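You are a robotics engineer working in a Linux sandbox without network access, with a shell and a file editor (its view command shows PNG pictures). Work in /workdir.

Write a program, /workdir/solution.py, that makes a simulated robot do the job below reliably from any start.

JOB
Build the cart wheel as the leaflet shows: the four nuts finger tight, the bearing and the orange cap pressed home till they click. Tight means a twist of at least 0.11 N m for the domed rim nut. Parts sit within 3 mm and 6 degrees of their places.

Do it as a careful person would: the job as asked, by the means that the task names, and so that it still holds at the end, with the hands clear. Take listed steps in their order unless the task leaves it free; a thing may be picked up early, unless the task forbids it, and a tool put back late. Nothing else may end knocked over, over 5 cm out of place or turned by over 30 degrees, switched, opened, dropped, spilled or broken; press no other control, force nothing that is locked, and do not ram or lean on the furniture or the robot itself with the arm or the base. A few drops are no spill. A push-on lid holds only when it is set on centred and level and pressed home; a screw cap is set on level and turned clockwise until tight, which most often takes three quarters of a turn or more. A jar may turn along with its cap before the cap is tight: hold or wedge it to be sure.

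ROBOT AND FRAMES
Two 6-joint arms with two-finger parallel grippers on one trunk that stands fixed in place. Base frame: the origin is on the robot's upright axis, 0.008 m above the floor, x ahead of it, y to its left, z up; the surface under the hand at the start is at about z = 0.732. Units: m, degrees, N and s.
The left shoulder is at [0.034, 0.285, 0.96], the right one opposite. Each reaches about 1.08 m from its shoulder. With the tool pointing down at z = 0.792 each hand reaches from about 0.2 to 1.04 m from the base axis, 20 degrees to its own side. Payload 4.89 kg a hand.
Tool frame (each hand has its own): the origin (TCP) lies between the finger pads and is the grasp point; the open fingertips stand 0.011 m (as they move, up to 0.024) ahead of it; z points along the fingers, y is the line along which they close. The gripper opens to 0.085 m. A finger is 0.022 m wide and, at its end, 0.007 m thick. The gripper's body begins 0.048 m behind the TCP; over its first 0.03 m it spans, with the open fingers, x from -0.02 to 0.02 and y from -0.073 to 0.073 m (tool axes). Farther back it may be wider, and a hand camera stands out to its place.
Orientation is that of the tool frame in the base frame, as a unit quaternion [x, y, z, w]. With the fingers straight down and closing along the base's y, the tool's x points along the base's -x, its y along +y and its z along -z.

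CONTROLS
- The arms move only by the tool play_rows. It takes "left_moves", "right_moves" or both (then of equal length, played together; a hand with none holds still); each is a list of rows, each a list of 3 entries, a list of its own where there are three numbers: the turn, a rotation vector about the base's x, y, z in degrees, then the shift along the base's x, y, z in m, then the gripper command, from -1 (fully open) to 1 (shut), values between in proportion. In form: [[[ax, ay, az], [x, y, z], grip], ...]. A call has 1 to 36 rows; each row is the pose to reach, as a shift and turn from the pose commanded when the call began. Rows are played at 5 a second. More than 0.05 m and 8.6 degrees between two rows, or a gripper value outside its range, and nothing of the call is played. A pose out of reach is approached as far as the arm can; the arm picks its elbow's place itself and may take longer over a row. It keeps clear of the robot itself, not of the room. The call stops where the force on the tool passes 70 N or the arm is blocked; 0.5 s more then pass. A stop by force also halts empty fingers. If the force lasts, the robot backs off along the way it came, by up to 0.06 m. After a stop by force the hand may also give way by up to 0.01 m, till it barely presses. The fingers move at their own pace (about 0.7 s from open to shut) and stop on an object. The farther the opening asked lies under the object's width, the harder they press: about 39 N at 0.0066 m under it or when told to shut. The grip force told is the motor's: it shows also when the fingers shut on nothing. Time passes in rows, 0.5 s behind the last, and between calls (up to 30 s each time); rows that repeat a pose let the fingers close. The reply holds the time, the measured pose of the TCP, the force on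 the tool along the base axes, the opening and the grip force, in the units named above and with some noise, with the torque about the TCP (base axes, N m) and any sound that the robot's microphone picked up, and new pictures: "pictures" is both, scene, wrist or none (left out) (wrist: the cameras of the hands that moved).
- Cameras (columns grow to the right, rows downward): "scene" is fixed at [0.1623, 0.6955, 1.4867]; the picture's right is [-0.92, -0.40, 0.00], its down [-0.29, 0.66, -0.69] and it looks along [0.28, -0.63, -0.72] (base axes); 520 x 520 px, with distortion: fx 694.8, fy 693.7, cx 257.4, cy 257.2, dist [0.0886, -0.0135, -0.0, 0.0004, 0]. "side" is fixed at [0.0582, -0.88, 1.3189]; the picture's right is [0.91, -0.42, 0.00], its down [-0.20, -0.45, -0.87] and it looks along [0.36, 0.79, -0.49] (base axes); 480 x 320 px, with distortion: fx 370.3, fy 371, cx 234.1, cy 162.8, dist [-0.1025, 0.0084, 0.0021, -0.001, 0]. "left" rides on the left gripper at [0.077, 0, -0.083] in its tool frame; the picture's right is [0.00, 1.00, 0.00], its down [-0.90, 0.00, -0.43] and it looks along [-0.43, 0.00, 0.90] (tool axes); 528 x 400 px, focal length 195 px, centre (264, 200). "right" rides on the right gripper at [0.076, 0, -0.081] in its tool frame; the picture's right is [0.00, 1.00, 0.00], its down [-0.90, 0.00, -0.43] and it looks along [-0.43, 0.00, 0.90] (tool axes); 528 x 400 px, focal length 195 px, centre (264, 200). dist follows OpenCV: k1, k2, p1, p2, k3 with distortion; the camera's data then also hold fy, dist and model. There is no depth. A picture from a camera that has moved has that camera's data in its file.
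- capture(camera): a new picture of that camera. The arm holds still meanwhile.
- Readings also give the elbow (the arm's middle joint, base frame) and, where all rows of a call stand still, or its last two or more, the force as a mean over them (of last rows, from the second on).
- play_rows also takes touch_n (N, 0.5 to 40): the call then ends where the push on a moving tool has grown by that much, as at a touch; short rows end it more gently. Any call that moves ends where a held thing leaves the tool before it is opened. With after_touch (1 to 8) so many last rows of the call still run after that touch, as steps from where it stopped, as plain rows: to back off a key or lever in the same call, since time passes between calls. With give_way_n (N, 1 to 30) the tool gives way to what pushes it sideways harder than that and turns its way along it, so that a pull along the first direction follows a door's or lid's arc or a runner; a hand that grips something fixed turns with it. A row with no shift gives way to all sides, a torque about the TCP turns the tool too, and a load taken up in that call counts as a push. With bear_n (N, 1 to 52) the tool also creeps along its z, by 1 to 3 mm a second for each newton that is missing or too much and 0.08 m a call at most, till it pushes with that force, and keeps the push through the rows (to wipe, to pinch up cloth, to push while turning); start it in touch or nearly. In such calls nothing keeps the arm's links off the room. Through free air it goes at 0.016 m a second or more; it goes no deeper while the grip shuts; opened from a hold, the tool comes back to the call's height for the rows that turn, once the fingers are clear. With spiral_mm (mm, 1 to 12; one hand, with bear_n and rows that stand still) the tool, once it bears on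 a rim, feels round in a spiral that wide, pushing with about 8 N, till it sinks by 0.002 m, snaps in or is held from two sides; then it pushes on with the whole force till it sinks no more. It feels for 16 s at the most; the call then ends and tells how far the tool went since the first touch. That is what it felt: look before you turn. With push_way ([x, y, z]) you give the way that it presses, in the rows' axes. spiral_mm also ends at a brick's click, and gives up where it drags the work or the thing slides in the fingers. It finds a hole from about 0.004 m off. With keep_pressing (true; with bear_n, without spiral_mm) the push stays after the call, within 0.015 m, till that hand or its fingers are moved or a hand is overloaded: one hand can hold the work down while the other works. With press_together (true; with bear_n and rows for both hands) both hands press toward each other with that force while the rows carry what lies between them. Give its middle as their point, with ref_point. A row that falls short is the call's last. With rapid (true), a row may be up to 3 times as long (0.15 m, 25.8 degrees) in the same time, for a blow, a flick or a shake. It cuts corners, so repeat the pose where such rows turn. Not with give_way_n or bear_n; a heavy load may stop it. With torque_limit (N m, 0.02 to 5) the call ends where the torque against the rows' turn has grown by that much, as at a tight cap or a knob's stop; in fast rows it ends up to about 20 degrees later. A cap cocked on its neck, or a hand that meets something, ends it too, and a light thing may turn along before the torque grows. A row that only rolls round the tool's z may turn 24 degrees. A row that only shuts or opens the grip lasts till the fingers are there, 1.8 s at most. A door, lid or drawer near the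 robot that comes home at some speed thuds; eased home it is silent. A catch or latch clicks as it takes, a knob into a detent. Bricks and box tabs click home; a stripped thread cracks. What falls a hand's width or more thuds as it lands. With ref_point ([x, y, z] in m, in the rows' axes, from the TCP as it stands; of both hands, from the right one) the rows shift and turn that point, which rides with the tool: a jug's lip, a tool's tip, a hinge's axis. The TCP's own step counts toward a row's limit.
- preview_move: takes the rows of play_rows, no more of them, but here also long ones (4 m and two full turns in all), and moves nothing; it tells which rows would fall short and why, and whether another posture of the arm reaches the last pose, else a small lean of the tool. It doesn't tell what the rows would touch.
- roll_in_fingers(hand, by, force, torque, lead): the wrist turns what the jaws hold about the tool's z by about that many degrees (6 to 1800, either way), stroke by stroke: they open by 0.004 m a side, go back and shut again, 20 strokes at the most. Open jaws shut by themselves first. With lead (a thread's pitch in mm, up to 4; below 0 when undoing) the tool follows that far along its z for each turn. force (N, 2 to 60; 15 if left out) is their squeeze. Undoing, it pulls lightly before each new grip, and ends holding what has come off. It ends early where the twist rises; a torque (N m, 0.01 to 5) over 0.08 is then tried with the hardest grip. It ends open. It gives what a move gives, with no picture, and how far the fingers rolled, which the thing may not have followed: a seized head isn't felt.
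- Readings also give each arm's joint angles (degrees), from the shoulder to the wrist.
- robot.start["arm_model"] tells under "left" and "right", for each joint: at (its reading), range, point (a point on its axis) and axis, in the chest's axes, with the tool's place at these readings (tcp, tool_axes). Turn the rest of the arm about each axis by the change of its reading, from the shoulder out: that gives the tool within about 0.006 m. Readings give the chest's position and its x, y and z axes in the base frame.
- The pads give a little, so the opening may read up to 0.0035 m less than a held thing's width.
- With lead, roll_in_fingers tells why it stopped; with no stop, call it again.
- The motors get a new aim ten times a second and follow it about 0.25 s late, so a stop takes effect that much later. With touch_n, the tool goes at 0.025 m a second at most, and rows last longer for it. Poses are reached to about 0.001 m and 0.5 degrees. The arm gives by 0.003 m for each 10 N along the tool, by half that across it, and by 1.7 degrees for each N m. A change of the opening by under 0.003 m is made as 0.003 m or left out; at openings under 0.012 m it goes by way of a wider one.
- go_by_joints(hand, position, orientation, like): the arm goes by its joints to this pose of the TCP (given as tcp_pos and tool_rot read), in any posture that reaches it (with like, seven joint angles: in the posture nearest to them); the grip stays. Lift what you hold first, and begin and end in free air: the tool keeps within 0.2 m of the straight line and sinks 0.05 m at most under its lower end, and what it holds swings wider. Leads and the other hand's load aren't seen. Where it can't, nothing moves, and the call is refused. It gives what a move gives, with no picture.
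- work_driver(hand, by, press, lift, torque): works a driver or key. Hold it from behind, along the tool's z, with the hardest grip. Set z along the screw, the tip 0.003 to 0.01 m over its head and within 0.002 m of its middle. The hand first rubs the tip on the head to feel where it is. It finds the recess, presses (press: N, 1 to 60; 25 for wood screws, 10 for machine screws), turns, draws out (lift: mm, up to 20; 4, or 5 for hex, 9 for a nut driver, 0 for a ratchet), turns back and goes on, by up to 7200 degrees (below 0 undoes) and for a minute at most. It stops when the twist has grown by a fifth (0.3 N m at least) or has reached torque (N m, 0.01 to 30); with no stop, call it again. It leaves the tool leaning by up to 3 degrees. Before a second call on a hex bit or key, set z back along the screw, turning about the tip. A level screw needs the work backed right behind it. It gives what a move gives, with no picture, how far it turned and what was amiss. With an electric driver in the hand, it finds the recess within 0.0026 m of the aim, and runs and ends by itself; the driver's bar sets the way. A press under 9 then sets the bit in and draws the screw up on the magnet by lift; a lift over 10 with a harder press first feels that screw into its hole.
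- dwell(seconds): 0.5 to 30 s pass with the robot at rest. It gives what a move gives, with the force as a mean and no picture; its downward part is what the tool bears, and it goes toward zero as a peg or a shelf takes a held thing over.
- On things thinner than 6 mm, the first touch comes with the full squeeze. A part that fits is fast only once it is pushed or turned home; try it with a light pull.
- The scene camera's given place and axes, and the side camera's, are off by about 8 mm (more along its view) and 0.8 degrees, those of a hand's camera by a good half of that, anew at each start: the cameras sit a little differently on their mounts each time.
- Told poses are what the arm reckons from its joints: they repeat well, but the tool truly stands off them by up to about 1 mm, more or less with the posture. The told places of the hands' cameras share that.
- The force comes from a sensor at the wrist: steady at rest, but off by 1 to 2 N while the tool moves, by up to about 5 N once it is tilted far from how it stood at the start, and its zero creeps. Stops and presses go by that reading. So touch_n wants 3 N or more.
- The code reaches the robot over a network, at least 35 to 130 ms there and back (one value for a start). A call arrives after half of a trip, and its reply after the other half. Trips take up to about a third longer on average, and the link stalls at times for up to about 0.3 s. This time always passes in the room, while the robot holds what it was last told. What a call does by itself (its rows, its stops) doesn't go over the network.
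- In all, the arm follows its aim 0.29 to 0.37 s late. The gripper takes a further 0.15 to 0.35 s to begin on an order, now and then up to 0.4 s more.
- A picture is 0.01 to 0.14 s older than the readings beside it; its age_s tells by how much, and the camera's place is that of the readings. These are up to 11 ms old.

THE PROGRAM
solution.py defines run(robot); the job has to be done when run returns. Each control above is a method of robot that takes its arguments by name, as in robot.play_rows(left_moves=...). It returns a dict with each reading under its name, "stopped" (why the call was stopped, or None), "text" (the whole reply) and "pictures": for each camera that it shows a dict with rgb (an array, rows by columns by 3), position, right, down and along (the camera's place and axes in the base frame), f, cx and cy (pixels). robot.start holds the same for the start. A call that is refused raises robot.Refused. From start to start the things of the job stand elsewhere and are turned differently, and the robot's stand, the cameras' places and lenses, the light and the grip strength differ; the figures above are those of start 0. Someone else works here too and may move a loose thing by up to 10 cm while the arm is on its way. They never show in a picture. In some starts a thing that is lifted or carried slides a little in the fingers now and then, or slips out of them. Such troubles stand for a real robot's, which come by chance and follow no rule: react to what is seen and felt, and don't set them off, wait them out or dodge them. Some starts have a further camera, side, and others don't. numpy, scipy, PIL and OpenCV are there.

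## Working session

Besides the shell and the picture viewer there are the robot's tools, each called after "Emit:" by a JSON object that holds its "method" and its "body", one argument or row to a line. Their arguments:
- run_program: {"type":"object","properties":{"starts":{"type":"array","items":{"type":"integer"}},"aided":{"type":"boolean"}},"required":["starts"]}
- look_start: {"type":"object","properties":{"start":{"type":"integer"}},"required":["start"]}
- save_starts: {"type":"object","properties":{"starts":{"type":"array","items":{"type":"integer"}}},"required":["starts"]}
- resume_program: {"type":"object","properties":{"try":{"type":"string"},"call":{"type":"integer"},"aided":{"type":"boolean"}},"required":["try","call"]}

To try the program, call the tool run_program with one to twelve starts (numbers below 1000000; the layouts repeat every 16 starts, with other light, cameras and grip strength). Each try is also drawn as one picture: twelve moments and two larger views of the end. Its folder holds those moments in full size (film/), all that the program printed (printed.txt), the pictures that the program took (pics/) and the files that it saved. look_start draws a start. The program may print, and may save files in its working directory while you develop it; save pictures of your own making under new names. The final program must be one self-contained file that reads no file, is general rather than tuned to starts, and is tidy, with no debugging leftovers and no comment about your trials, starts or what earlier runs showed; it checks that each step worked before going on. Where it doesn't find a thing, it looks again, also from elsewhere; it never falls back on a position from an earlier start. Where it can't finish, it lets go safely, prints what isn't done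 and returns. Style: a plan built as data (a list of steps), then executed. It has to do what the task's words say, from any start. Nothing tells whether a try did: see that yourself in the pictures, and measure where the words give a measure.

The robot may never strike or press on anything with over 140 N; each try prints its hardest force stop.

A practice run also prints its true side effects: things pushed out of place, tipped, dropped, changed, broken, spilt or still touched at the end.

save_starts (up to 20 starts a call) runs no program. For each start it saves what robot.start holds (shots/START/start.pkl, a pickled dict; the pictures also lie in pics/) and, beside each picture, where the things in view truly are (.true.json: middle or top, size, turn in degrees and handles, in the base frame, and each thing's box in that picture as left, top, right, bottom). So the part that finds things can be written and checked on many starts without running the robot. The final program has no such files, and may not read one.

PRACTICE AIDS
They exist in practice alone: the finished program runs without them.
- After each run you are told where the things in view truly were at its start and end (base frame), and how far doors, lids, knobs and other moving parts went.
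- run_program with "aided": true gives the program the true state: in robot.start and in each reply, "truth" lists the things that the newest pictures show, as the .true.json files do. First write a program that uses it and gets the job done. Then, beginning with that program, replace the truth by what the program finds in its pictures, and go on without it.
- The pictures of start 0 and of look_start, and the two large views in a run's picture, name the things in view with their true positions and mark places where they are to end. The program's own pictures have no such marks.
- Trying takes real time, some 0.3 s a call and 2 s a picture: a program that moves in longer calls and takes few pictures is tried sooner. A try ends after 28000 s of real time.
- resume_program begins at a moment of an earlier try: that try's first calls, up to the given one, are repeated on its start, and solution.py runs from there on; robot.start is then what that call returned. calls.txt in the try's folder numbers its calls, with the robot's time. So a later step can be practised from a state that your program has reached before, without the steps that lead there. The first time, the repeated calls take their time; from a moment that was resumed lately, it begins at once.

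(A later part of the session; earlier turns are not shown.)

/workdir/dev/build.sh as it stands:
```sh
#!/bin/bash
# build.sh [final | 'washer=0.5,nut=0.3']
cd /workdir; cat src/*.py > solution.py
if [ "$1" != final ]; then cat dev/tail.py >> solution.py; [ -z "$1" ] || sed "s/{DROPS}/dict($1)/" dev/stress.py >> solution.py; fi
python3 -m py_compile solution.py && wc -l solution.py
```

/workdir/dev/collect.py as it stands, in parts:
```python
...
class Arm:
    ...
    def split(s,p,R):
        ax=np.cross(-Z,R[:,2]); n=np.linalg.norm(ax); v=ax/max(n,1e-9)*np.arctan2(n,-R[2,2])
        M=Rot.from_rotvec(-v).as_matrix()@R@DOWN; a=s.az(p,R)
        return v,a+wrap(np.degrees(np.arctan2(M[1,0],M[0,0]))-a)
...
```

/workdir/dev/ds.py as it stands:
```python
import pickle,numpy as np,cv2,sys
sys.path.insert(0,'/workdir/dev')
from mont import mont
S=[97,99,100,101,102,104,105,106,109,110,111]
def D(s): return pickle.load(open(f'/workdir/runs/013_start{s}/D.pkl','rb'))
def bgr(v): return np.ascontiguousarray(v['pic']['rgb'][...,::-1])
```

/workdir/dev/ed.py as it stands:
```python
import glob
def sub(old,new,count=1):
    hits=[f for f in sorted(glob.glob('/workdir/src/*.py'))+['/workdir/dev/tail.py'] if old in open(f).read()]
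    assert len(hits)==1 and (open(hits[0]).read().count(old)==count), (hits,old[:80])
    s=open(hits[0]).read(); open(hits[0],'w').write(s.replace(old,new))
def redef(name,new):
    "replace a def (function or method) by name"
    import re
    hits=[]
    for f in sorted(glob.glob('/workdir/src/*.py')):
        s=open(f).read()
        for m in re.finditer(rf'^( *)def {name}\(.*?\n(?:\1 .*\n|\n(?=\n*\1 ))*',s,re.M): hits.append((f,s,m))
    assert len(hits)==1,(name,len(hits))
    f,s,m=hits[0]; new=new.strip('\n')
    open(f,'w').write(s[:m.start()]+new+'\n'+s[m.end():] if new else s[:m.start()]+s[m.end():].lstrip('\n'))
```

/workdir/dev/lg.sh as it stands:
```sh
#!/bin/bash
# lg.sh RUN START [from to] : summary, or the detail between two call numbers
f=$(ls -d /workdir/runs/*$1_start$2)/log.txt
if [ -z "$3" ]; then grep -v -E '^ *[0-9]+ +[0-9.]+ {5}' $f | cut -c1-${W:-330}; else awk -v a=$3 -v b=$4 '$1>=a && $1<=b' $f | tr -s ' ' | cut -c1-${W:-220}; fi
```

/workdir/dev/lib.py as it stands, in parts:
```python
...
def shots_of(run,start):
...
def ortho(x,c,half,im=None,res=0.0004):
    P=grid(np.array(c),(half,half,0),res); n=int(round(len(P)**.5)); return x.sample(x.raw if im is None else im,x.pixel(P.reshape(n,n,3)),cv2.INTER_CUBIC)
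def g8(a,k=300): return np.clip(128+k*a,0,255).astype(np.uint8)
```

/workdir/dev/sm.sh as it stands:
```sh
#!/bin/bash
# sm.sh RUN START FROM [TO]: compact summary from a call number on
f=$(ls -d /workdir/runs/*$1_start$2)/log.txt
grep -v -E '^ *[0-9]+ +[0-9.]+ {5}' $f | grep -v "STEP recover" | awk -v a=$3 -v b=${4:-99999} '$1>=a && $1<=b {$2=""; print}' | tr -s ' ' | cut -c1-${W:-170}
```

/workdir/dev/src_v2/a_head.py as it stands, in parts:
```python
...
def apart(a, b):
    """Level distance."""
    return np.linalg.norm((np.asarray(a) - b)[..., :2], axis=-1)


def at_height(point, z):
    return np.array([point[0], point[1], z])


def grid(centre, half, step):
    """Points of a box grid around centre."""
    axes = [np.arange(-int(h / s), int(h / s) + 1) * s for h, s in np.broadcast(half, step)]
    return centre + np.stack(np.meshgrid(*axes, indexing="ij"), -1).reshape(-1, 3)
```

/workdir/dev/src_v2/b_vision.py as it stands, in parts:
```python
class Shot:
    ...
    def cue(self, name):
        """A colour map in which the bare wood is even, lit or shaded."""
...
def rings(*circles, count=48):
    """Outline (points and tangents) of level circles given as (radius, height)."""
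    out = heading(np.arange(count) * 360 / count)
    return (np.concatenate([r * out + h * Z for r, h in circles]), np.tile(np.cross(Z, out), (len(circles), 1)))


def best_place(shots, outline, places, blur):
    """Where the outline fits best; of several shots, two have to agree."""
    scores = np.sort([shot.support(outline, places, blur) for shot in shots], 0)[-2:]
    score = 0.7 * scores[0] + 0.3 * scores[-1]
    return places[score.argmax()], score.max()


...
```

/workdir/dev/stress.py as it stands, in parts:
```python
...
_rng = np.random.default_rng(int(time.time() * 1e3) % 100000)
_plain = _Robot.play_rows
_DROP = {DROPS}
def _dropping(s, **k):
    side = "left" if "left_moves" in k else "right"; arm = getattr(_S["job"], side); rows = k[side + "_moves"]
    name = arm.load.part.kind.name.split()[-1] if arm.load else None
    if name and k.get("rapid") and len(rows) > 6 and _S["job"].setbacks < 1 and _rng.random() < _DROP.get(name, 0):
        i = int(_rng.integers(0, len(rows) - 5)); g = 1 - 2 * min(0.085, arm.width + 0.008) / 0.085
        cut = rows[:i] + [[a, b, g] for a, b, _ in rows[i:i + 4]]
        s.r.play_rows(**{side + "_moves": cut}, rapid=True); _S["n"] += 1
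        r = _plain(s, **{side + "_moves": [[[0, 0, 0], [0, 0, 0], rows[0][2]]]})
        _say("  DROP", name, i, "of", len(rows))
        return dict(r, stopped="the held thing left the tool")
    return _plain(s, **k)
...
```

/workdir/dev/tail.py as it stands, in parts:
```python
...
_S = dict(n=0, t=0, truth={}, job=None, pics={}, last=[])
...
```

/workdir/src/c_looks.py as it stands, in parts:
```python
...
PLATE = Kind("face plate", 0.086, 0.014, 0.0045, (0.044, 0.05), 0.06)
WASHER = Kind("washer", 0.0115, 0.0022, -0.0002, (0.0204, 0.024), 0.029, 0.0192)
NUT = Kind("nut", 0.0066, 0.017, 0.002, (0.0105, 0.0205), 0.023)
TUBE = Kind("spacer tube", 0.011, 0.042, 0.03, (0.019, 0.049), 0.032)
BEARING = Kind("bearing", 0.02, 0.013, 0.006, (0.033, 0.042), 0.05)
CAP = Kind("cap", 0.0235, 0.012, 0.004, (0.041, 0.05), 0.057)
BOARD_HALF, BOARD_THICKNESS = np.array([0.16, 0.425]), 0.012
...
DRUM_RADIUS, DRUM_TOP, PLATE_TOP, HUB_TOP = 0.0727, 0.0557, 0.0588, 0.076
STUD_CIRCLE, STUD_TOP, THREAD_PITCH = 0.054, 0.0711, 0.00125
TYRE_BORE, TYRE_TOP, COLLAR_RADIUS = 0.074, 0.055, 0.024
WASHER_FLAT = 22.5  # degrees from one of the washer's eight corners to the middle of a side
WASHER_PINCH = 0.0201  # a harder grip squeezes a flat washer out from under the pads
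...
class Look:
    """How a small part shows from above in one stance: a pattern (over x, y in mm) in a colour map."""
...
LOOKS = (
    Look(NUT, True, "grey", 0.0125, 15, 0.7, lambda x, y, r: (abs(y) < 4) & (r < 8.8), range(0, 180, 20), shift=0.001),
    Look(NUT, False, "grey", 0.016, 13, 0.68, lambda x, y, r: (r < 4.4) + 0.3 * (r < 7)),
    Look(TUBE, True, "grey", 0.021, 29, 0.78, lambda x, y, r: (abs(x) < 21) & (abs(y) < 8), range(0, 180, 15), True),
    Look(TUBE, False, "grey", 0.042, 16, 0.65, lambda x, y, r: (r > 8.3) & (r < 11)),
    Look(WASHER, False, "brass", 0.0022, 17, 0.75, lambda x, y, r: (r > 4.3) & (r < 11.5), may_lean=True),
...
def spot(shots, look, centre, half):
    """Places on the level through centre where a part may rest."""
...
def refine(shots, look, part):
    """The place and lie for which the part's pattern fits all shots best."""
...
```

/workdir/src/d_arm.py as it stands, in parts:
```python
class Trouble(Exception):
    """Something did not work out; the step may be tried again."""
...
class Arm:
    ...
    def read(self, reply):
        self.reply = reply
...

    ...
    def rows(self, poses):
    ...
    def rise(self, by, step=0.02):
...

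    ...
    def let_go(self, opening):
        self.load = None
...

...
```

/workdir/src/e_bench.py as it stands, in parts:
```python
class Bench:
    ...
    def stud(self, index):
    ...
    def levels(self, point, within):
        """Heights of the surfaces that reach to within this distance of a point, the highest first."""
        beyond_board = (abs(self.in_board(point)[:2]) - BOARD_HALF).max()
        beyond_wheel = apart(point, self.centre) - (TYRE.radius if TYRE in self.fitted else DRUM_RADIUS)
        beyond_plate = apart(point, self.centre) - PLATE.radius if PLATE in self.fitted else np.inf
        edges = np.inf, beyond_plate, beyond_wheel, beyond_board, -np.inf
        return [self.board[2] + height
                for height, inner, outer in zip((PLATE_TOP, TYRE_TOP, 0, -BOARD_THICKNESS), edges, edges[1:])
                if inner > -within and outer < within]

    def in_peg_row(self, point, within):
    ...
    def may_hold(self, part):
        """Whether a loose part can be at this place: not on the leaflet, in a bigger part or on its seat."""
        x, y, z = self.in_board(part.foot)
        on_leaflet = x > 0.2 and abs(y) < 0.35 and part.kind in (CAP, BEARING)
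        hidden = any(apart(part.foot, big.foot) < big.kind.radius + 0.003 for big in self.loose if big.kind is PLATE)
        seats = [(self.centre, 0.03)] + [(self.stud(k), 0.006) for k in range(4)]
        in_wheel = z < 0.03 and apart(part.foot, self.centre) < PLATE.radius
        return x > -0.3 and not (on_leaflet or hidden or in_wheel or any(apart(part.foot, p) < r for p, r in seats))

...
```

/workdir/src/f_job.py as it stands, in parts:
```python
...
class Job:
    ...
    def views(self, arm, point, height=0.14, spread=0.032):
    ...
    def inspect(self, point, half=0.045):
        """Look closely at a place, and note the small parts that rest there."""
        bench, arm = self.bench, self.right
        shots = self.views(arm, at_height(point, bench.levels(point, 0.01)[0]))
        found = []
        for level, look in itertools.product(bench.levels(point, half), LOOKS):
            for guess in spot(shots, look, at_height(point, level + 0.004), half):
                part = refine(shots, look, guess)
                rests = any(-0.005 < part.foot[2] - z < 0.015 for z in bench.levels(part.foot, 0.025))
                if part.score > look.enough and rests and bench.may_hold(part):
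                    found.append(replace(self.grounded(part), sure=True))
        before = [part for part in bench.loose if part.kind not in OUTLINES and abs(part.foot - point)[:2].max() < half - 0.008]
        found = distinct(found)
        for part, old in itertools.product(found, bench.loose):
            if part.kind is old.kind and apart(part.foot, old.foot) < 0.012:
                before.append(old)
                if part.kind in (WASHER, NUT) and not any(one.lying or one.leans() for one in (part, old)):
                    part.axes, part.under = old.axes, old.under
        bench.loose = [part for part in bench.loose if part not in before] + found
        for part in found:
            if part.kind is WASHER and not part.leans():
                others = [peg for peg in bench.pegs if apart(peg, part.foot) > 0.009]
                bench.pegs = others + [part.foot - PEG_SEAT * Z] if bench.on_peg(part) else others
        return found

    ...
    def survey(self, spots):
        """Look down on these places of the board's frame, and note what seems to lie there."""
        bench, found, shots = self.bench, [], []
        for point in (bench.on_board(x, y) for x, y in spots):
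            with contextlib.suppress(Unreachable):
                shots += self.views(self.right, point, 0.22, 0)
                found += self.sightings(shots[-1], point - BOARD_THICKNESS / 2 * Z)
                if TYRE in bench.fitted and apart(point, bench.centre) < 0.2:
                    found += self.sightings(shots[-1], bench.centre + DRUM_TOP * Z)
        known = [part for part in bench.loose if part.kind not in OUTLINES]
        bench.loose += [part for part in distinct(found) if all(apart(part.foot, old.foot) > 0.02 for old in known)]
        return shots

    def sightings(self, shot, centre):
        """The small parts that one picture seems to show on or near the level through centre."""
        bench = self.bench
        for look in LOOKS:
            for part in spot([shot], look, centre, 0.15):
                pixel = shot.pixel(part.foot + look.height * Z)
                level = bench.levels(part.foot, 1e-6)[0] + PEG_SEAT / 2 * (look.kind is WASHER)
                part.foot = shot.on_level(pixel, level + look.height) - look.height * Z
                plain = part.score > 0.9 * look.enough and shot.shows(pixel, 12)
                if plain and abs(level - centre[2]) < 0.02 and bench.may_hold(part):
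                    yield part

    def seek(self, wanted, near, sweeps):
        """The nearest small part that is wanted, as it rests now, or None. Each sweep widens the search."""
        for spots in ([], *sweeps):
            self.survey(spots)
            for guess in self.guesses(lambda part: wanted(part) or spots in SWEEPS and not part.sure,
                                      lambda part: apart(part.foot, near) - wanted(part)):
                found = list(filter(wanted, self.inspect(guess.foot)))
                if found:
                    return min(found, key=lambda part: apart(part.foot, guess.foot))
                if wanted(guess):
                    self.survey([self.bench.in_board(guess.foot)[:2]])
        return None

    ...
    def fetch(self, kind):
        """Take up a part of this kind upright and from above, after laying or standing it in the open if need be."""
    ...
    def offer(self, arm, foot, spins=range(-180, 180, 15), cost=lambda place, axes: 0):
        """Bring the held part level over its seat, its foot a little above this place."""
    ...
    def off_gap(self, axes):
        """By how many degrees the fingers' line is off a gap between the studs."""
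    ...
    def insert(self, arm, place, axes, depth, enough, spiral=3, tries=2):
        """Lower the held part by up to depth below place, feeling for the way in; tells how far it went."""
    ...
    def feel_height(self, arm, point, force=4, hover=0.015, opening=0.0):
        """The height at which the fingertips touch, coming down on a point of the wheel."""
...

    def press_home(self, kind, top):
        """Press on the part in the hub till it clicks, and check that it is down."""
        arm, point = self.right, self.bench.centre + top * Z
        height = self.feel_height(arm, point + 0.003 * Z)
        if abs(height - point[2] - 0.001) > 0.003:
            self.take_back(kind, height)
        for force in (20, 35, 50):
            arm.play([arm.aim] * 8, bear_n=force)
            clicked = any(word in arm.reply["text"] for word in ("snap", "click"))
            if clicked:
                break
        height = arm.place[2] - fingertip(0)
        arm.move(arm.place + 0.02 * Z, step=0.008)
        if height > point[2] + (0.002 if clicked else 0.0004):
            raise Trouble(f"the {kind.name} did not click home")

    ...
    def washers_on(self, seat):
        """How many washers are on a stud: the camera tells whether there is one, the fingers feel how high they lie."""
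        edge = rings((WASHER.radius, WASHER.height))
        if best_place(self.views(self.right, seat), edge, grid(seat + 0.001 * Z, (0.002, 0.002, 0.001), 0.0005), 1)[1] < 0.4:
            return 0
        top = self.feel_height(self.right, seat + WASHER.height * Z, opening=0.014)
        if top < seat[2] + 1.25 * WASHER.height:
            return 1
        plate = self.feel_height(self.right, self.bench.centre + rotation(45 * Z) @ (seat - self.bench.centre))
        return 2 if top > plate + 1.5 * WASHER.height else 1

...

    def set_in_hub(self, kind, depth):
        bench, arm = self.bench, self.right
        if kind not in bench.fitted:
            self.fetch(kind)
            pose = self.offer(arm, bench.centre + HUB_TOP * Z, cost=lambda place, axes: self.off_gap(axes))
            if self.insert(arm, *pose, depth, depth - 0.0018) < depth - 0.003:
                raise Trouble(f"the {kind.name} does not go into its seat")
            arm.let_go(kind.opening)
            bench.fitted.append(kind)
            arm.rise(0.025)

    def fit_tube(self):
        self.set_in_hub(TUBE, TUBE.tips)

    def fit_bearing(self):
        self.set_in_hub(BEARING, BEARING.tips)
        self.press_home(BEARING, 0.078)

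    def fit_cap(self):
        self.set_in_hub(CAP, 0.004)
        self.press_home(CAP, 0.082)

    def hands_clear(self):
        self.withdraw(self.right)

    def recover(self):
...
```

```bash
cd /workdir && cat > dev/slips.py <<'EOF'
import glob,re
for f in sorted(glob.glob('/workdir/runs/*/log.txt')):
    L=open(f).read().split('\n'); tk=None; n=0
    for i,l in enumerate(L):
        if re.search(r'  take True',l): tk=i; n+=1
        if 'TROUBLE' in l and 'slipped' in l and tk and not any('DROP' in x for x in L[i-2:i]):
            t=float(l.split()[1]); t0=float(L[tk].split()[1])
            print(f.split('/')[-2],'take#',n,l.split('TROUBLE')[1][:34],f'dt={t-t0:.1f}',' '.join(L[i-1].split()[2:])[:52])
EOF
python3 dev/slips.py | tail -45; sed -n 75,200p src/c_looks.py
```

```text
030_start126 take# 5  fit_plate the face plate slipped  dt=1.9 glide<travel r 14 [ 26.5 -111.9 125.6] F [-0. 1. -0.
031_start123 take# 6  fit_washer the washer slipped out dt=10.2 feel_round<insert r 4 [37.5 38.6 84. ] F [-0. 0. 1.]
031_start123 take# 7  fit_washer the washer slipped out dt=5.8 lower<insert r 7 [36. 39.4 92.9] F [-0. 1. 1.] Tz=0.
031_start123 take# 9  fit_washer the washer slipped out dt=9.4 feel_round<insert r 4 [-40.2 37.2 84.9] F [0. 0. 0.]
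031_start124 take# 18  fit_tube the spacer tube slipped  dt=1.7 glide<travel r 20 [ -63.6 -389. 89.3] F [ 0. -0. 1.]
031_start124 take# 22  fit_bearing the bearing slipped o dt=2.4 glide<travel r 21 [ 4.9 -289.8 86.5] F [-0. -1. 1.] 
031_start124 take# 23  fit_bearing the bearing slipped o dt=2.2 glide<travel r 17 [ 2.7 -200.1 92.5] F [-1. -0. 1.] 
031_start125 take# 13  fit_nut the nut slipped out of th dt=2.0 glide<travel r 12 [-157.2 -373.7 75.7] F [-1. 0. -0.
031_start126 take# 5  fit_plate the face plate slipped  dt=2.4 glide<travel r 15 [ 23.9 -96.2 124.5] F [ 0. 0. -0.]
031_start127 take# 19  fit_bearing the bearing slipped o dt=2.1 glide<travel r 21 [ 101.4 -293.8 83.8] F [-1. -1. 0.
032_start126 take# 9  fit_washer the washer slipped out dt=3.3 play<glide r 16 [-134.4 105.8 63.6] F [ 0. 0. -0.] T
032_start129 take# 12  fit_nut the nut slipped out of th dt=1.9 play<glide r 29 [-130.9 -242. 40. ] F [-0. 0. -0.] T
034_start130 take# 9  exp the washer slipped out of the dt=4.6 glide<travel r 22 [-131. -85.2 92.9] F [ 1. -2. 3.] 
037_start129 take# 6  fit_plate the face plate slipped  dt=1.4 play<glide r 15 [ 50.9 -197.7 93.2] F [-0. -0. 0.] T
037_start129 take# 10  fit_plate the face plate slipped  dt=23.5 play<move r 3 [ 6.2 -302.4 38.2] F [ 0. -0. -0.] Tz=
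037_start131 take# 20  fit_tube the spacer tube slipped  dt=2.0 play<glide r 17 [ 58.9 -231.9 94.8] F [-0. 1. -0.] T
038_start129 take# 16  fit_nut the nut slipped out of th dt=2.5 glide<travel r 21 [ -62.3 -119. 95.6] F [-0. 1. -0.]
038_start129 take# 23  fit_bearing the bearing slipped o dt=1.6 glide<travel r 16 [ 51.3 -203.3 70.3] F [-1. -0. 0.]
038_start129 take# 24  fit_bearing the bearing slipped o dt=1.8 glide<travel r 14 [ 22.9 -90.1 115.1] F [-1. -0. 0.]
038_start135 take# 4  fit_plate the face plate slipped  dt=4.1 lower<put_down r 10 [ 30.5 -268.8 37.8] F [-0. -0. 1
038_start137 take# 17  fit_nut the nut slipped out of th dt=6.5 glide<travel r 31 [ -59.4 -256.1 34. ] F [ 0. -1. 0.
039_start140 take# 26  fit_nut the nut slipped out of th dt=1.2 play<glide r 12 [ -63. -124.6 93.1] F [ 0. -2. 0.] T
039_start140 take# 27  fit_nut the nut slipped out of th dt=2.2 play<glide r 12 [-129.4 -155.2 41.4] F [ 0. -2. 1.] 
        x, y = (np.mgrid[:4 * size, :4 * size] + 0.5) / 4 - size / 2
        c, s, _ = heading(turn)
        fine = np.float32(self.pattern(c * x + s * y, c * y - s * x, np.hypot(x, y)))
        image = cv2.GaussianBlur(cv2.resize(fine, (size, size), interpolation=cv2.INTER_AREA), (0, 0), 0.8)
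        used = cv2.dilate(np.float32(abs(image) > 0.15), cv2.getStructuringElement(cv2.MORPH_ELLIPSE, (9, 9)))
        image = (image - image[used > 0].mean()) * used
        return image / np.linalg.norm(image), used


LOOKS = (
    Look(NUT, True, "grey", 0.0125, 15, 0.7, lambda x, y, r: (abs(y) < 4) & (r < 8.8), range(0, 180, 20), shift=0.001),
    Look(NUT, False, "grey", 0.016, 13, 0.68, lambda x, y, r: (r < 4.4) + 0.3 * (r < 7)),
    Look(TUBE, True, "grey", 0.021, 29, 0.78, lambda x, y, r: (abs(x) < 21) & (abs(y) < 8), range(0, 180, 15), True),
    Look(TUBE, False, "grey", 0.042, 16, 0.65, lambda x, y, r: (r > 8.3) & (r < 11)),
    Look(WASHER, False, "brass", 0.0022, 17, 0.75, lambda x, y, r: (r > 4.3) & (r < 11.5), may_lean=True),
    Look(WASHER, False, "mirror", 0.0022, 17, 0.8, lambda x, y, r: (r > 4.3) & (r < 11.5), may_lean=True),
    Look(BEARING, False, "red", 0.013, 25, 0.65, lambda x, y, r: (abs(r - 13) < 2) - 0.25 * (abs(r - 14) < 6),
         may_lean=True),
    Look(CAP, False, "red", 0.0075, 30, 0.8, lambda x, y, r: r < 24, may_lean=True),
)
FAINT = 0.035


def top_view(shots, cue, centre, half):
    """A colour map of the level through centre at 1 mm a pixel, blended from the shots."""
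    rows, columns = np.ceil(np.broadcast_to(half, 2) * 1000).astype(int)
    points = centre + np.mgrid[-rows:rows + 1, -columns:columns + 1, :1].T[0].swapaxes(0, 1) / 1000
    total, count = 0, 0
    for shot in shots:
        pixels = shot.pixel(points)
        seen = shot.shows(pixels)
        total, count = total + (seen + 1e-3) * shot.sample(shot.cue(cue), pixels), count + seen + 1e-3
    return np.float32(total / count), points, count > 0.5


def spot(shots, look, centre, half):
    """Places on the level through centre where a part may rest."""
    image, points, seen = top_view(shots, look.cue, centre + look.height * Z, half + look.extent / 1000)
    scores = []
    for turn in look.turns:
        template, used = look.template(turn)
        spread = cv2.filter2D(image ** 2, -1, used) - cv2.filter2D(image, -1, used) ** 2 / used.sum()
        scores.append(cv2.filter2D(image, -1, template) / np.sqrt(abs(spread) + used.sum() * FAINT ** 2))
    best, turns = np.max(scores, 0) * seen, np.argmax(scores, 0)
    inside = (abs(points - centre)[..., :2] <= half).all(-1)
    peaks = (best == cv2.dilate(best, np.ones((17, 17)))) & (best > 0.75 * look.enough) & inside
    return [Part(look.kind, points[i, j] - look.height * Z, rotation(look.turns[turns[i, j]] * Z), look.lying, best[i, j])
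            for i, j in np.argwhere(peaks)]


def refine(shots, look, part):
    """The place and lie for which the part's pattern fits all shots best."""
    template, used = look.template()
    pattern = template[used > 0]
    local = np.pad(np.argwhere(used > 0) - look.extent, ((0, 0), (0, 1))) / 1000
    free = np.array([look.may_lean and not look.lying, look.may_lean, look.lying])
    top = part.foot + look.height * part.axes[:, 2]
    shots = [shot for shot in shots if shot.shows(shot.pixel(top + local @ part.axes.T)).mean() > 0.9]
    if len(shots) < 2:
        return replace(part, score=0)

    def pose(x):
        return top + x[:3] / 1000, part.axes @ rotation(3 * x[3:] * free)

    def samples(x):
        place, axes = pose(x)
        values = np.array([map_coordinates(shot.cue(look.cue), shot.pixel(place + local @ axes.T).T[::-1], float, 1, "nearest")
                           for shot in shots])
        values -= values.mean(1, keepdims=True)
        return values / np.sqrt((values ** 2).sum(1, keepdims=True) + len(local) * FAINT ** 2)

    def misses(x):
        return np.append(samples(x) - pattern, x * 0.002)

    def slopes(x):
        return np.array([misses(x + step) - misses(x - step) for step in 0.2 * np.eye(6)]).T / 0.4

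    x = least_squares(misses, np.zeros(6), slopes, max_nfev=20, ftol=1e-4).x
    place, axes = pose(x)
    if look.kind is NUT and look.lying and dome_lead(shots, place, axes) < 0:
        axes = axes @ rotation(180 * Z)
    values = samples(x)
    two_agree = np.sort(values @ pattern)[-2] > 0.47
    score = two_agree * (unit(values.mean(0)) @ pattern) * np.linalg.norm(values, axis=1).max()
    return Part(look.kind, place + axes @ [look.shift, 0, -look.height], axes, look.lying, score)


def dome_lead(shots, top, axes):
    """Above zero if a lying nut's dome is at its x end: the flat is evenly lit, the dome is not."""
    strip = top + grid(0, (0.0071, 0.0021, 0), 0.0005).reshape(29, -1, 3) @ axes.T
    lead = 0
    for shot in shots:
        light = shot.sample(shot.cue("light"), shot.pixel(strip))
        uneven = (light - light[11:18].mean(0)) ** 2
        lead += np.log((np.sqrt(uneven[21:28].mean()) + 0.005) / (np.sqrt(uneven[1:8].mean()) + 0.005))
    return lead


def distinct(parts):
    """Of sightings that overlap, the best."""
    kept = []
    for part in sorted(parts, key=lambda part: -part.score):
        if all(apart(part.foot, other.foot) > 0.008 + max(part.kind.radius, other.kind.radius) for other in kept):
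            kept.append(part)
    return kept


def placed(outline, foot, axes):
    return foot + outline[0] @ axes.T, outline[1] @ axes.T


DRUM_OUTLINE = rings((DRUM_RADIUS, DRUM_TOP), count=90)
RIM_OUTLINE = rings((DRUM_RADIUS, DRUM_TOP), (0.019, HUB_TOP), count=24)
CIRCLES = {TYRE: [(0.1245, 0.0405), (0.0751, 0.003)], PLATE: [(PLATE.radius, 0.0026), (COLLAR_RADIUS, PLATE.height)]}
OUTLINES = {kind: rings(*circles, count=36) for kind, circles in CIRCLES.items()}


def stud_outline(centre, turn, shot):
    """The flanks of the four studs as a camera sees them."""
    studs = centre + STUD_CIRCLE * heading(turn + 90 * np.arange(4))
    flanks = 0.004 * unit(np.cross(Z, studs - shot.eye))
    points = np.concatenate([studs + side * flanks + h * Z for side in (-1, 1) for h in np.linspace(0.06, 0.07, 5)])
    return points, np.tile(Z, (len(points), 1))


def hole_outline(plate, turn):
```

```bash
cd /workdir && cat dev/lib.py; W=150 dev/sm.sh 039 136 612 650; echo; W=150 dev/sm.sh 039 139 755 775; echo;  W=150 dev/sm.sh 039 143 803 822; W=150 dev/lg.sh 039 143 1020 1059 | grep -v PIC | cut -c1-150 | tail -32
```

```text
import sys,time,glob; sys.path.insert(0,'/workdir/dev')
from ds import *
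exec(''.join(open(f).read() for f in sorted(glob.glob('/workdir/src/*.py'))))
np.set_printoptions(precision=1,suppress=True,linewidth=190)
M=pickle.load(open('/workdir/dev/M.pkl','rb'))
def setup(s):
    d=D(s); top=M[s,'cal'][:3]; zb=top[2]-0.0557
    wood=np.median(d['sur2']['pic']['rgb'][60:228].reshape(-1,3),0)
    return d,top,zb,lambda k:Shot(d[k]['pic'],M[s,'cal'][3:],wood)
def shots_of(run,start):
    out={}
    with open(glob.glob(f'/workdir/runs/*{run}_start{start}/shots.pkl')[0],'rb') as f:
        while True:
            try: n,pic,mount,wood,truth,b=pickle.load(f)
            except EOFError: break
            out[n]=(pic,mount,wood,truth,b)
    class G(dict):
        def __call__(s,n):
            pic,mount,wood,truth,b=s[n]; x=Shot(dict(pic,rgb=cv2.imdecode(pic['rgb'],1)),mount,wood); x.truth=truth; x.b=b; x.raw=np.ascontiguousarray(cv2.imdecode(pic['rgb'],1)[...,::-1]); return x
    return G(out)
def ortho(x,c,half,im=None,res=0.0004):
    P=grid(np.array(c),(half,half,0),res); n=int(round(len(P)**.5)); return x.sample(x.raw if im is None else im,x.pixel(P.reshape(n,n,3)),cv2.INTER_CUBIC)
def g8(a,k=300): return np.clip(128+k*a,0,255).astype(np.uint8)
616 take True 12.7
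619 DROP nut 12 of 20
619 TROUBLE fit_nut the nut slipped out of the fingers
619 STEP fit_nut 3
623 feel_height 71.9
623 survey <nut [ 23. -65. 59.] 0.00>
627 inspect
629 survey
631 survey
645 survey <washer [ 32. -35. 63.] 0.77> <washer [37. 31. 63.] 0.75> <nut lying [-239. -67. -12.] 0.65>
649 inspect

755 take True 38.7
758 DROP bearing 16 of 22
758 TROUBLE fit_bearing the bearing slipped out of the fingers
758 STEP fit_bearing
760 survey <bearing [-0. -1. 59.] 0.00>
764 inspect
766 survey
768 survey

805 DROP bearing 16 of 22
805 TROUBLE fit_bearing the bearing slipped out of the fingers
805 STEP fit_bearing
807 survey <bearing [ 0. -1. 59.] 0.00>
811 inspect
813 survey
815 survey
1031 1619.6 insert -3.7 of 4.0
1031 1619.6 TROUBLE fit_cap the cap does not go into its seat
1031 1619.6 STEP fit_cap
1032 1621.2 play<move r 5 [ -0.8 -0.8 125.1] F [-0. -1. -0.] Tz=-0.01 w=46.7/44 held[ 0.2 -0.4 0.4] tilt=4 
1034 1624.7 play<glide r 13 [ 91.1 180.2 38. ] F [0. 0. 0.] Tz=0.01 w=46.7/45 held[0.2 0.3 0.3] tilt=3 
1035 1626.3 play<lower r 10 [ 89.7 179.1 27.3] F [ 0. -1. 0.] Tz=0.01 w=46.7/44 held[1. 0.2 0.6] tilt=3 the force on the tool changed by as much 
1036 1627.7 play<grip r 1 [ 89.7 179.1 27.3] F [ 0. -1. 0.] Tz=0.0 w=58.0/0 
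1037 1628.7 play<move r 2 [ 89.9 179.5 47.3] F [ 0. -0. -1.] Tz=0.0 w=58.0/0 
1037 1628.7 survey <cap [ 90. 180. 0.] 0.00>
1041 1634.8 inspect <cap [ 90. 179. 0.] lean=0 s=0.97 err=[1.3 0.5 0.9] dyaw=13 tilt=0>
1042 1634.8 choose_grasp rough=False lean=0 roll=74 open=57
1043 1637.5 play<glide r 7 [ 90.2 178.6 47.7] F [-0. -0. 0.] Tz=0.01 w=58.0/0 
1044 1639.7 play<lower r 8 [ 90.1 179.4 25.8] F [-0. -0. 0.] Tz=-0.01 w=58.0/0 
1045 1641.8 play<grip r 1 [ 89.6 179.6 26.2] F [-0. -1. 2.] Tz=0.0 w=46.7/44 
1046 1643.0 play<move r 3 [ 89.4 179.6 34.6] F [-1. -1. -1.] Tz=-0.01 w=46.7/44 held[0.2 1.2 0.9] tilt=0 
1046 1643.0 take True 46.7
1048 1646.5 play<glide r 14 [ 0. -0.4 109.8] F [-0. -0. -0.] Tz=-0.01 w=46.7/45 held[0.8 0.3 1.1] tilt=0 
1049 1647.7 play<lower r 7 [ 0.1 -0.1 106.2] F [-0. -0. -0.] Tz=-0.01 w=46.7/44 held[0.1 0.4 0.5] tilt=0 the force on the tool changed by as much 
1050 1661.6 play<feel_round r 4 [ 0.3 -0.7 97.8] F [-0. -0. 2.] Tz=0.01 w=46.7/44 held[-0. 0.5 0.1] tilt=0 the right tool went since the first touch: 
1050 1661.6 insert 3.8 of 4.0
1051 1662.9 play<grip r 1 [ 0.3 -0.7 97.7] F [ 0. -1. 0.] Tz=0.0 w=57.6/0 
1052 1663.9 play<move r 2 [ 0.3 -0.7 122.6] F [-0. -1. -1.] Tz=-0.01 w=57.6/0 
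1053 1665.9 play<glide r 7 [ 0.6 -0.3 123.9] F [-0. -1. -0.] Tz=0.0 w=0.0/30 
1054 1668.3 play<lower r 11 [ 0.3 -0.9 108.2] F [-1. -1. 1.] Tz=0.01 w=0.0/30 the force on the tool changed by as much 
1054 1668.3 feel_height 84.0
1055 1670.5 play<press_home r 8 [ 0.4 -0.5 107.8] F [-4. -4. 20.] Tz=0.0 w=0.0/35 
1056 1672.8 play<press_home r 8 [ 0.1 -0.9 106.9] F [-7. -8. 34.] Tz=-0.02 w=0.0/35 heard: snap, snap 
1057 1674.4 play<move r 5 [ 0.1 -0.8 126.2] F [-0. -1. -0.] Tz=-0.02 w=0.0/30 
1057 1674.4 STEP hands_clear
1058 1675.2 play<move r 1 [ -0.4 -1.2 155.9] F [ 0. -0. -1.] Tz=0.0 w=0.0/30 
1059 1678.9 play<glide r 15 [ 16.1 -567.9 318.5] F [-1. -0. -0.] Tz=0.0 w=0.0/30 
1059 1678.9 END cpu=110
```

```bash
cd /workdir && sed -n 1,75p src/b_vision.py && python3 - <<'EOF'
exec(open('/workdir/dev/lib.py').read())
G=shots_of('039',136); rows=[]
for n in (625,626,627):
    x=G(n); c=x.b[0]; rows.append(ortho(x,c+[0.02,-0.04,0.065],0.07))
G=shots_of('039',139); r2=[]
for n in (762,763,764):
    x=G(n); c=x.b[0]; r2.append(ortho(x,c+[0.0,0,0.07],0.07))
cv2.imwrite('/workdir/dev/v1.png',np.vstack([np.hstack(rows),np.hstack(r2)]))
EOF
```

```text
class Shot:
    """A picture of a hand camera with the camera's corrected place."""

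    FREE_ROWS = 218
    TONES = np.float32([[1 / 3, -1, 2], [1 / 3, -1, -2], [1 / 3, 2, 0]])

    def __init__(self, picture, mount, wood=None):
        self.rgb = cv2.GaussianBlur(np.float32(picture["rgb"]), (0, 0), 0.6)
        self.tone = np.log(self.rgb + 20) @ self.TONES
        self.f = picture["f"]
        self.middle = np.array([picture["cx"], picture["cy"]]) - 0.5
        self.told_eye = np.array(picture["position"], float)
        self.told_axes = rotation(rotvec(np.array([picture[k] for k in ("right", "down", "along")]).T))
        self.fields = {}
        self.wood = wood
        self.remount(mount)

    def remount(self, mount):
        self.eye = self.told_eye + self.told_axes @ mount[:3]
        self.axes = self.told_axes @ rotation(np.degrees(mount[3:]))

    def pixel(self, points):
        q = (points - self.eye) @ self.axes
        return self.middle + self.f * q[..., :2] / np.maximum(q[..., 2:], 1e-3)

    def on_level(self, pixel, z):
        ray = self.axes @ np.append((pixel - self.middle) / self.f, 1)
        return self.eye + ray * (z - self.eye[2]) / min(ray[2], -1e-3)

    def shows(self, pixels, border=3):
        return ((pixels > border) & (pixels < [self.rgb.shape[1] - border, self.FREE_ROWS])).all(-1)

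    def sample(self, image, pixels, how=cv2.INTER_LINEAR):
        return cv2.remap(image, np.float32(pixels), None, how, borderMode=cv2.BORDER_REPLICATE)

    def cue(self, name):
        """A colour map in which the bare wood is even, lit or shaded."""
        if name not in self.fields:
            r, g, b = cv2.split(self.rgb / np.float32(self.wood))
            level = (r + g + b) / 3 + 0.15
            near, around = (cv2.GaussianBlur(level, (0, 0), blur) for blur in (1.2, 12))
            light = np.log(level)
            contrast = light - np.float32(cv2.medianBlur(np.uint8(np.clip(50 * light + 100, 0, 255)), 61)) / 50 + 2
            brass = np.maximum((2 * g - r - b) / around, contrast - 0.2).clip(max=0.4)
            self.fields.update(grey=(b - 0.7 * r - 0.3 * g) / near, red=(r - g) / near, light=0.5 * light,
                               brass=brass, mirror=np.maximum(brass, -contrast - 0.1).clip(max=0.35))
        return self.fields[name]

    def across(self, points, tangents):
        """Pixels of outline points, and the directions across the outline there."""
        pixels = self.pixel(points)
        along = unit(self.pixel(points + 1e-4 * tangents) - pixels)
        return pixels, along[..., ::-1] * [1, -1]

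    def edge_field(self, blur):
        """Edge directions as doubled angles, each with a strength that saturates at one."""
        if blur not in self.fields:
            gx, gy = (cv2.Sobel(self.tone, -1, *order) / 8 for order in ((1, 0), (0, 1)))
            tensor = np.stack([(gx * gx - gy * gy).sum(2), (2 * gx * gy).sum(2), (gx * gx + gy * gy).sum(2)], -1)
            strength = tensor[..., :2] / (tensor[..., 2:] + 0.04 ** 2)
            self.fields[blur] = cv2.GaussianBlur(strength, (0, 0), blur)
        return self.fields[blur]

    def support(self, outline, places, blur):
        """How well the picture's edges follow an outline shifted to each of the places."""
        pixels, n = self.across(outline[0] + places[:, None], outline[1])
        parts = np.array_split(pixels, len(pixels) // 30000 + 1)
        edges = np.concatenate([self.sample(self.edge_field(blur), part) for part in parts])
        match = edges[..., 0] * (n[..., 0] ** 2 - n[..., 1] ** 2) + edges[..., 1] * 2 * n[..., 0] * n[..., 1]
        seen = self.shows(pixels)
        return (match * seen).sum(1) / np.maximum(seen.sum(1), 0.6 * seen.shape[1])

    def nearest_edges(self, outline, reach):
```

View /workdir/dev/v1.png

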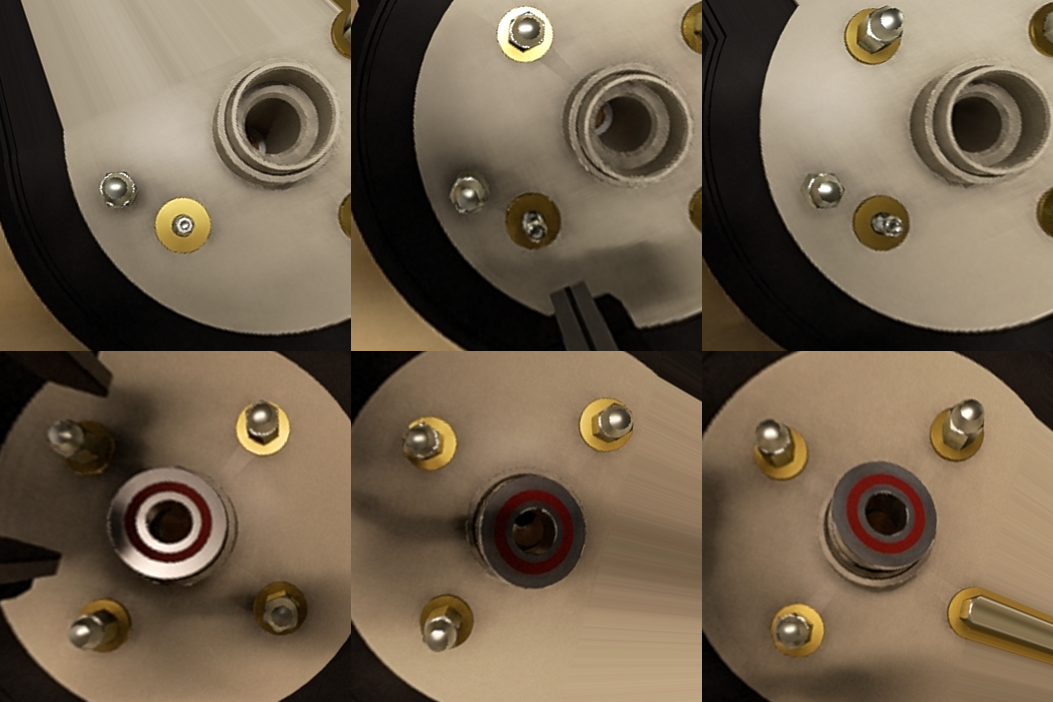

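```bash
cd /workdir/dev && python3 - <<'EOF'
from ed import *
sub('''            self.fields.update(grey=(b - 0.7 * r - 0.3 * g) / near, red=(r - g) / near, light=0.5 * light,
                               brass=brass, mirror=np.maximum(brass, -contrast - 0.1).clip(max=0.35))
''','''            glints = cv2.morphologyEx(light, cv2.MORPH_GRADIENT, np.ones((3, 3))).clip(max=0.15)
            self.fields.update(grey=(b - 0.7 * r - 0.3 * g) / near, red=(r - g) / near, light=0.5 * light,
                               brass=brass, mirror=np.maximum(brass, -contrast - 0.1).clip(max=0.35),
                               glints=3 * cv2.medianBlur(glints, 5))
''')
sub('''    Look(TUBE, True, "grey", 0.021''','''    Look(NUT, True, "glints", 0.008, 15, 0.7, lambda x, y, r: (abs(y) < 7) & (r < 10), range(0, 180, 20)),
    Look(NUT, False, "glints", 0.008, 13, 0.7, lambda x, y, r: r < 7.5),
    Look(TUBE, True, "grey", 0.021''')
sub('''        for level, look in itertools.product(bench.levels(point, half), LOOKS):
            for guess in spot(shots, look, at_height(point, level + 0.004), half):
''','''        for level, look in [(level, look) for level in bench.levels(point, half) for look in bench.looks_on(level)]:
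            for guess in spot(shots, look, at_height(point, level + 0.004), half):
''')
sub('''                rests = any(-0.005 < part.foot[2] - z < 0.015 for z in bench.levels(part.foot, 0.025))
''','''                rests = any(-0.005 < part.foot[2] - z < 0.015 for z in bench.levels(part.foot, 0.025))
''')
sub('''        for look in LOOKS:
            for part in spot([shot]''','''        for look in bench.looks_on(centre[2]):
            for part in spot([shot]''')
sub('''self.sightings(shots[-1], bench.centre + DRUM_TOP * Z)''','''self.sightings(shots[-1], bench.centre + PLATE_TOP * Z)''')
sub('''        edges = np.inf, beyond_plate, beyond_wheel, beyond_board, -np.inf
        return [self.board[2] + height
                for height, inner, outer in zip((PLATE_TOP, TYRE_TOP, 0, -BOARD_THICKNESS), edges, edges[1:])
                if inner > -within and outer < within]
''','''        beyond_hub = apart(point, self.centre) - COLLAR_RADIUS if PLATE in self.fitted else np.inf
        edges = np.inf, beyond_hub, beyond_plate, beyond_wheel, beyond_board, -np.inf
        heights = HUB_TOP, PLATE_TOP, TYRE_TOP, 0, -BOARD_THICKNESS
        return [self.board[2] + height for height, inner, outer in zip(heights, edges, edges[1:])
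                if inner > -within and outer < within]

    def looks_on(self, level):
        """The looks that serve on a level: on the face plate, steel shows only by its glints."""
        on_plate = PLATE in self.fitted and abs(level - self.board[2] - PLATE_TOP) < 0.001
        return [look for look in LOOKS if on_plate or look.cue != "glints"]
''')
sub('''        seats = [(self.centre, 0.03)] + [(self.stud(k), 0.006) for k in range(4)]
''','''        seats = [(self.stud(k), 0.006) for k in range(4)]
        if part.kind in self.fitted or part.kind not in (BEARING, CAP):
            seats.append((self.centre, 0.03))
''')
sub('''                found = list(filter(wanted, self.inspect(guess.foot)))
                if found:
                    return min(found, key=lambda part: apart(part.foot, guess.foot))
''','''                with contextlib.suppress(Unreachable):
                    found = list(filter(wanted, self.inspect(guess.foot)))
                    if found:
                        return min(found, key=lambda part: apart(part.foot, guess.foot))
''')
redef('set_in_hub','''
    def set_in_hub(self, kind, depth):
        bench, arm = self.bench, self.right
        if kind in bench.fitted:
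            return
        if not (self.setbacks and self.fell_into_seat(kind)):
            self.fetch(kind)
            pose = self.offer(arm, bench.centre + HUB_TOP * Z, cost=lambda place, axes: self.off_gap(axes))
            if self.insert(arm, *pose, depth, depth - 0.0018) < depth - 0.003:
                raise Trouble(f"the {kind.name} does not go into its seat")
            arm.let_go(kind.opening)
        bench.fitted.append(kind)
        arm.rise(0.025)

    def fell_into_seat(self, kind):
        """Whether a part is in the hub already: the tube shows by its bore, the others by their height."""
        top = self.bench.centre + TOPS[kind] * Z
        if kind is TUBE:
            return self.ring_shows(top, TUBE_BORE)
        return abs(self.feel_height(self.right, top + 0.003 * Z) - top[2] - 0.001) < 0.003

    def ring_shows(self, middle, radius):
        shots = self.views(self.right, middle)
        return best_place(shots, rings((radius, 0)), grid(middle, (0.002, 0.002, 0.001), 0.0005), 1)[1] > 0.4
''')
sub('''        edge = rings((WASHER.radius, WASHER.height))
        if best_place(self.views(self.right, seat), edge, grid(seat + 0.001 * Z, (0.002, 0.002, 0.001), 0.0005), 1)[1] < 0.4:
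''','''        if not self.ring_shows(seat + (WASHER.height + 0.001) * Z, WASHER.radius):
''')
sub('''    def press_home(self, kind, top):''','''    def press_home(self, kind):''')
sub('''self.right, self.bench.centre + top * Z''','''self.right, self.bench.centre + TOPS[kind] * Z''')
sub('''self.press_home(BEARING, 0.078)''','''self.press_home(BEARING)''')
sub('''self.press_home(CAP, 0.082)''','''self.press_home(CAP)''')
sub('''TYRE_BORE, TYRE_TOP, COLLAR_RADIUS = 0.074, 0.055, 0.024
''','''TYRE_BORE, TYRE_TOP, COLLAR_RADIUS, TUBE_BORE = 0.074, 0.055, 0.024, 0.0083
TOPS = {TUBE: 0.064, BEARING: 0.078, CAP: 0.082}  # over the rim's foot, when they are home
''')
s=open('/workdir/dev/stress.py').read()
s=s.replace("i = int(_rng.integers(0, len(rows) - 5));","""over = [i for i, r in enumerate(rows[:-4]) if apart(arm.aim[0] + r[1], _S["job"].bench.centre) < _DROP.get("within", 9) and np.linalg.norm(np.subtract(r[1], rows[i - 1][1])[:2]) > 0.002]
        if not over: return _plain(s, **k)
        i = int(_rng.choice(over));""")
s=s.replace("cut = rows[:i] + [[a, b, g] for a, b, _ in rows[i:i + 4]]","cut = rows[:i] + [[a, b, g] for a, b, _ in (rows[i:i + 1] * 4 if 'within' in _DROP else rows[i:i + 4])]")
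open('/workdir/dev/stress.py','w').write(s)
EOF
cd /workdir; python3 - <<'EOF'
exec(open('/workdir/dev/lib.py').read())
G=shots_of('039',136); sh=[G(n) for n in (625,626,627)]; c=sh[0].b[0]
for look in LOOKS:
    for g in spot(sh,look,c+[0.023,-0.065,PLATE_TOP+0.004],0.045):
        p=refine(sh,look,g); print(look.kind.name,look.lying,look.cue,round(g.score,2),(p.foot-c)*1e3,round(p.score,2))
print([(np.array(t['centre'])-c)*1e3 for t in sh[0].truth if 'nut' in t['name']])
for r in (0.007,0.0075,0.008,0.0083,0.009,0.01,0.011,0.012): print(r,best_place(sh,rings((r,0)),grid(c+0.064*Z,(0.002,0.002,0.001),0.0005),1)[1])
cv2.imwrite('/workdir/dev/v1.png',np.hstack([g8(ortho(x,c+[0.02,-0.04,0.065],0.07,x.cue('glints'))-0.22,500) for x in sh]))
EOF
dev/build.sh nut=0.6,tube=1,bearing=1,cap=1,washer=0.3,within=0.1
```

```text
nut True glints 0.57 [  -8.1 -107.5   63.9] 0.0
nut True glints 0.56 [  17.5 -106.3   62.6] 0.0
nut True glints 0.85 [ 26.3 -62.4  57.2] 0.88
nut True glints 0.66 [ 41.9 -37.8  62.1] 0.68
nut True glints 0.53 [ 44.7 -97.2  63.8] 0.0
nut False glints 0.89 [ 26.  -62.5  62.2] 0.9
nut False glints 0.66 [ 40.5 -37.2  63.5] 0.69
washer False brass 0.9 [ 39.8 -36.8  59.1] 0.93
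washer False mirror 0.91 [ 39.8 -36.4  58.6] 0.93
[array([-36.6, -40.3,  70.2]), array([-39.6,  35.7,  70.2]), array([36.4, 39.7, 70.2]), array([ 26.4, -62.3,  68.2])]
0.007 0.29836365908817725
0.0075 0.3308947834164423
0.008 0.3733521309285732
0.0083 0.40774688706363127
0.009 0.46184841735603077
0.01 0.5918243880190046
0.011 0.7731643075514355
0.012 0.7114652427780909
1657 solution.py
```

View /workdir/dev/v1.png

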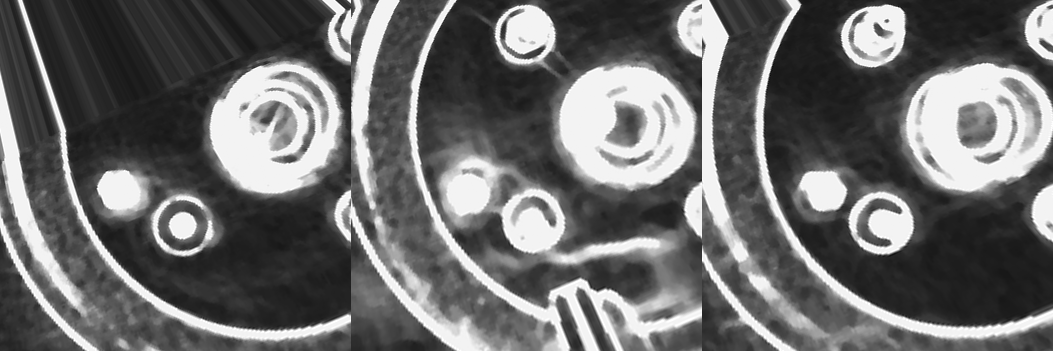

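```bash
cd /workdir/dev && python3 - <<'EOF'
from ed import *
sub('''"glints", 0.008, 15, 0.7,''','''"glints", 0.008, 15, 0.74,''')
sub('''"glints", 0.008, 13, 0.7,''','''"glints", 0.01, 13, 0.74,''')
sub('''seats = [(self.stud(k), 0.006) for''','''seats = [(self.stud(k), 0.008) for''')
sub('''[1] > 0.4
''','''[1] > (0.4 if radius > 0.01 else 0.6)
''')
EOF
cd ..; dev/build.sh nut=0.6,tube=1,bearing=1,cap=1,washer=0.3,within=0.1
```

```text
1657 solution.py
```

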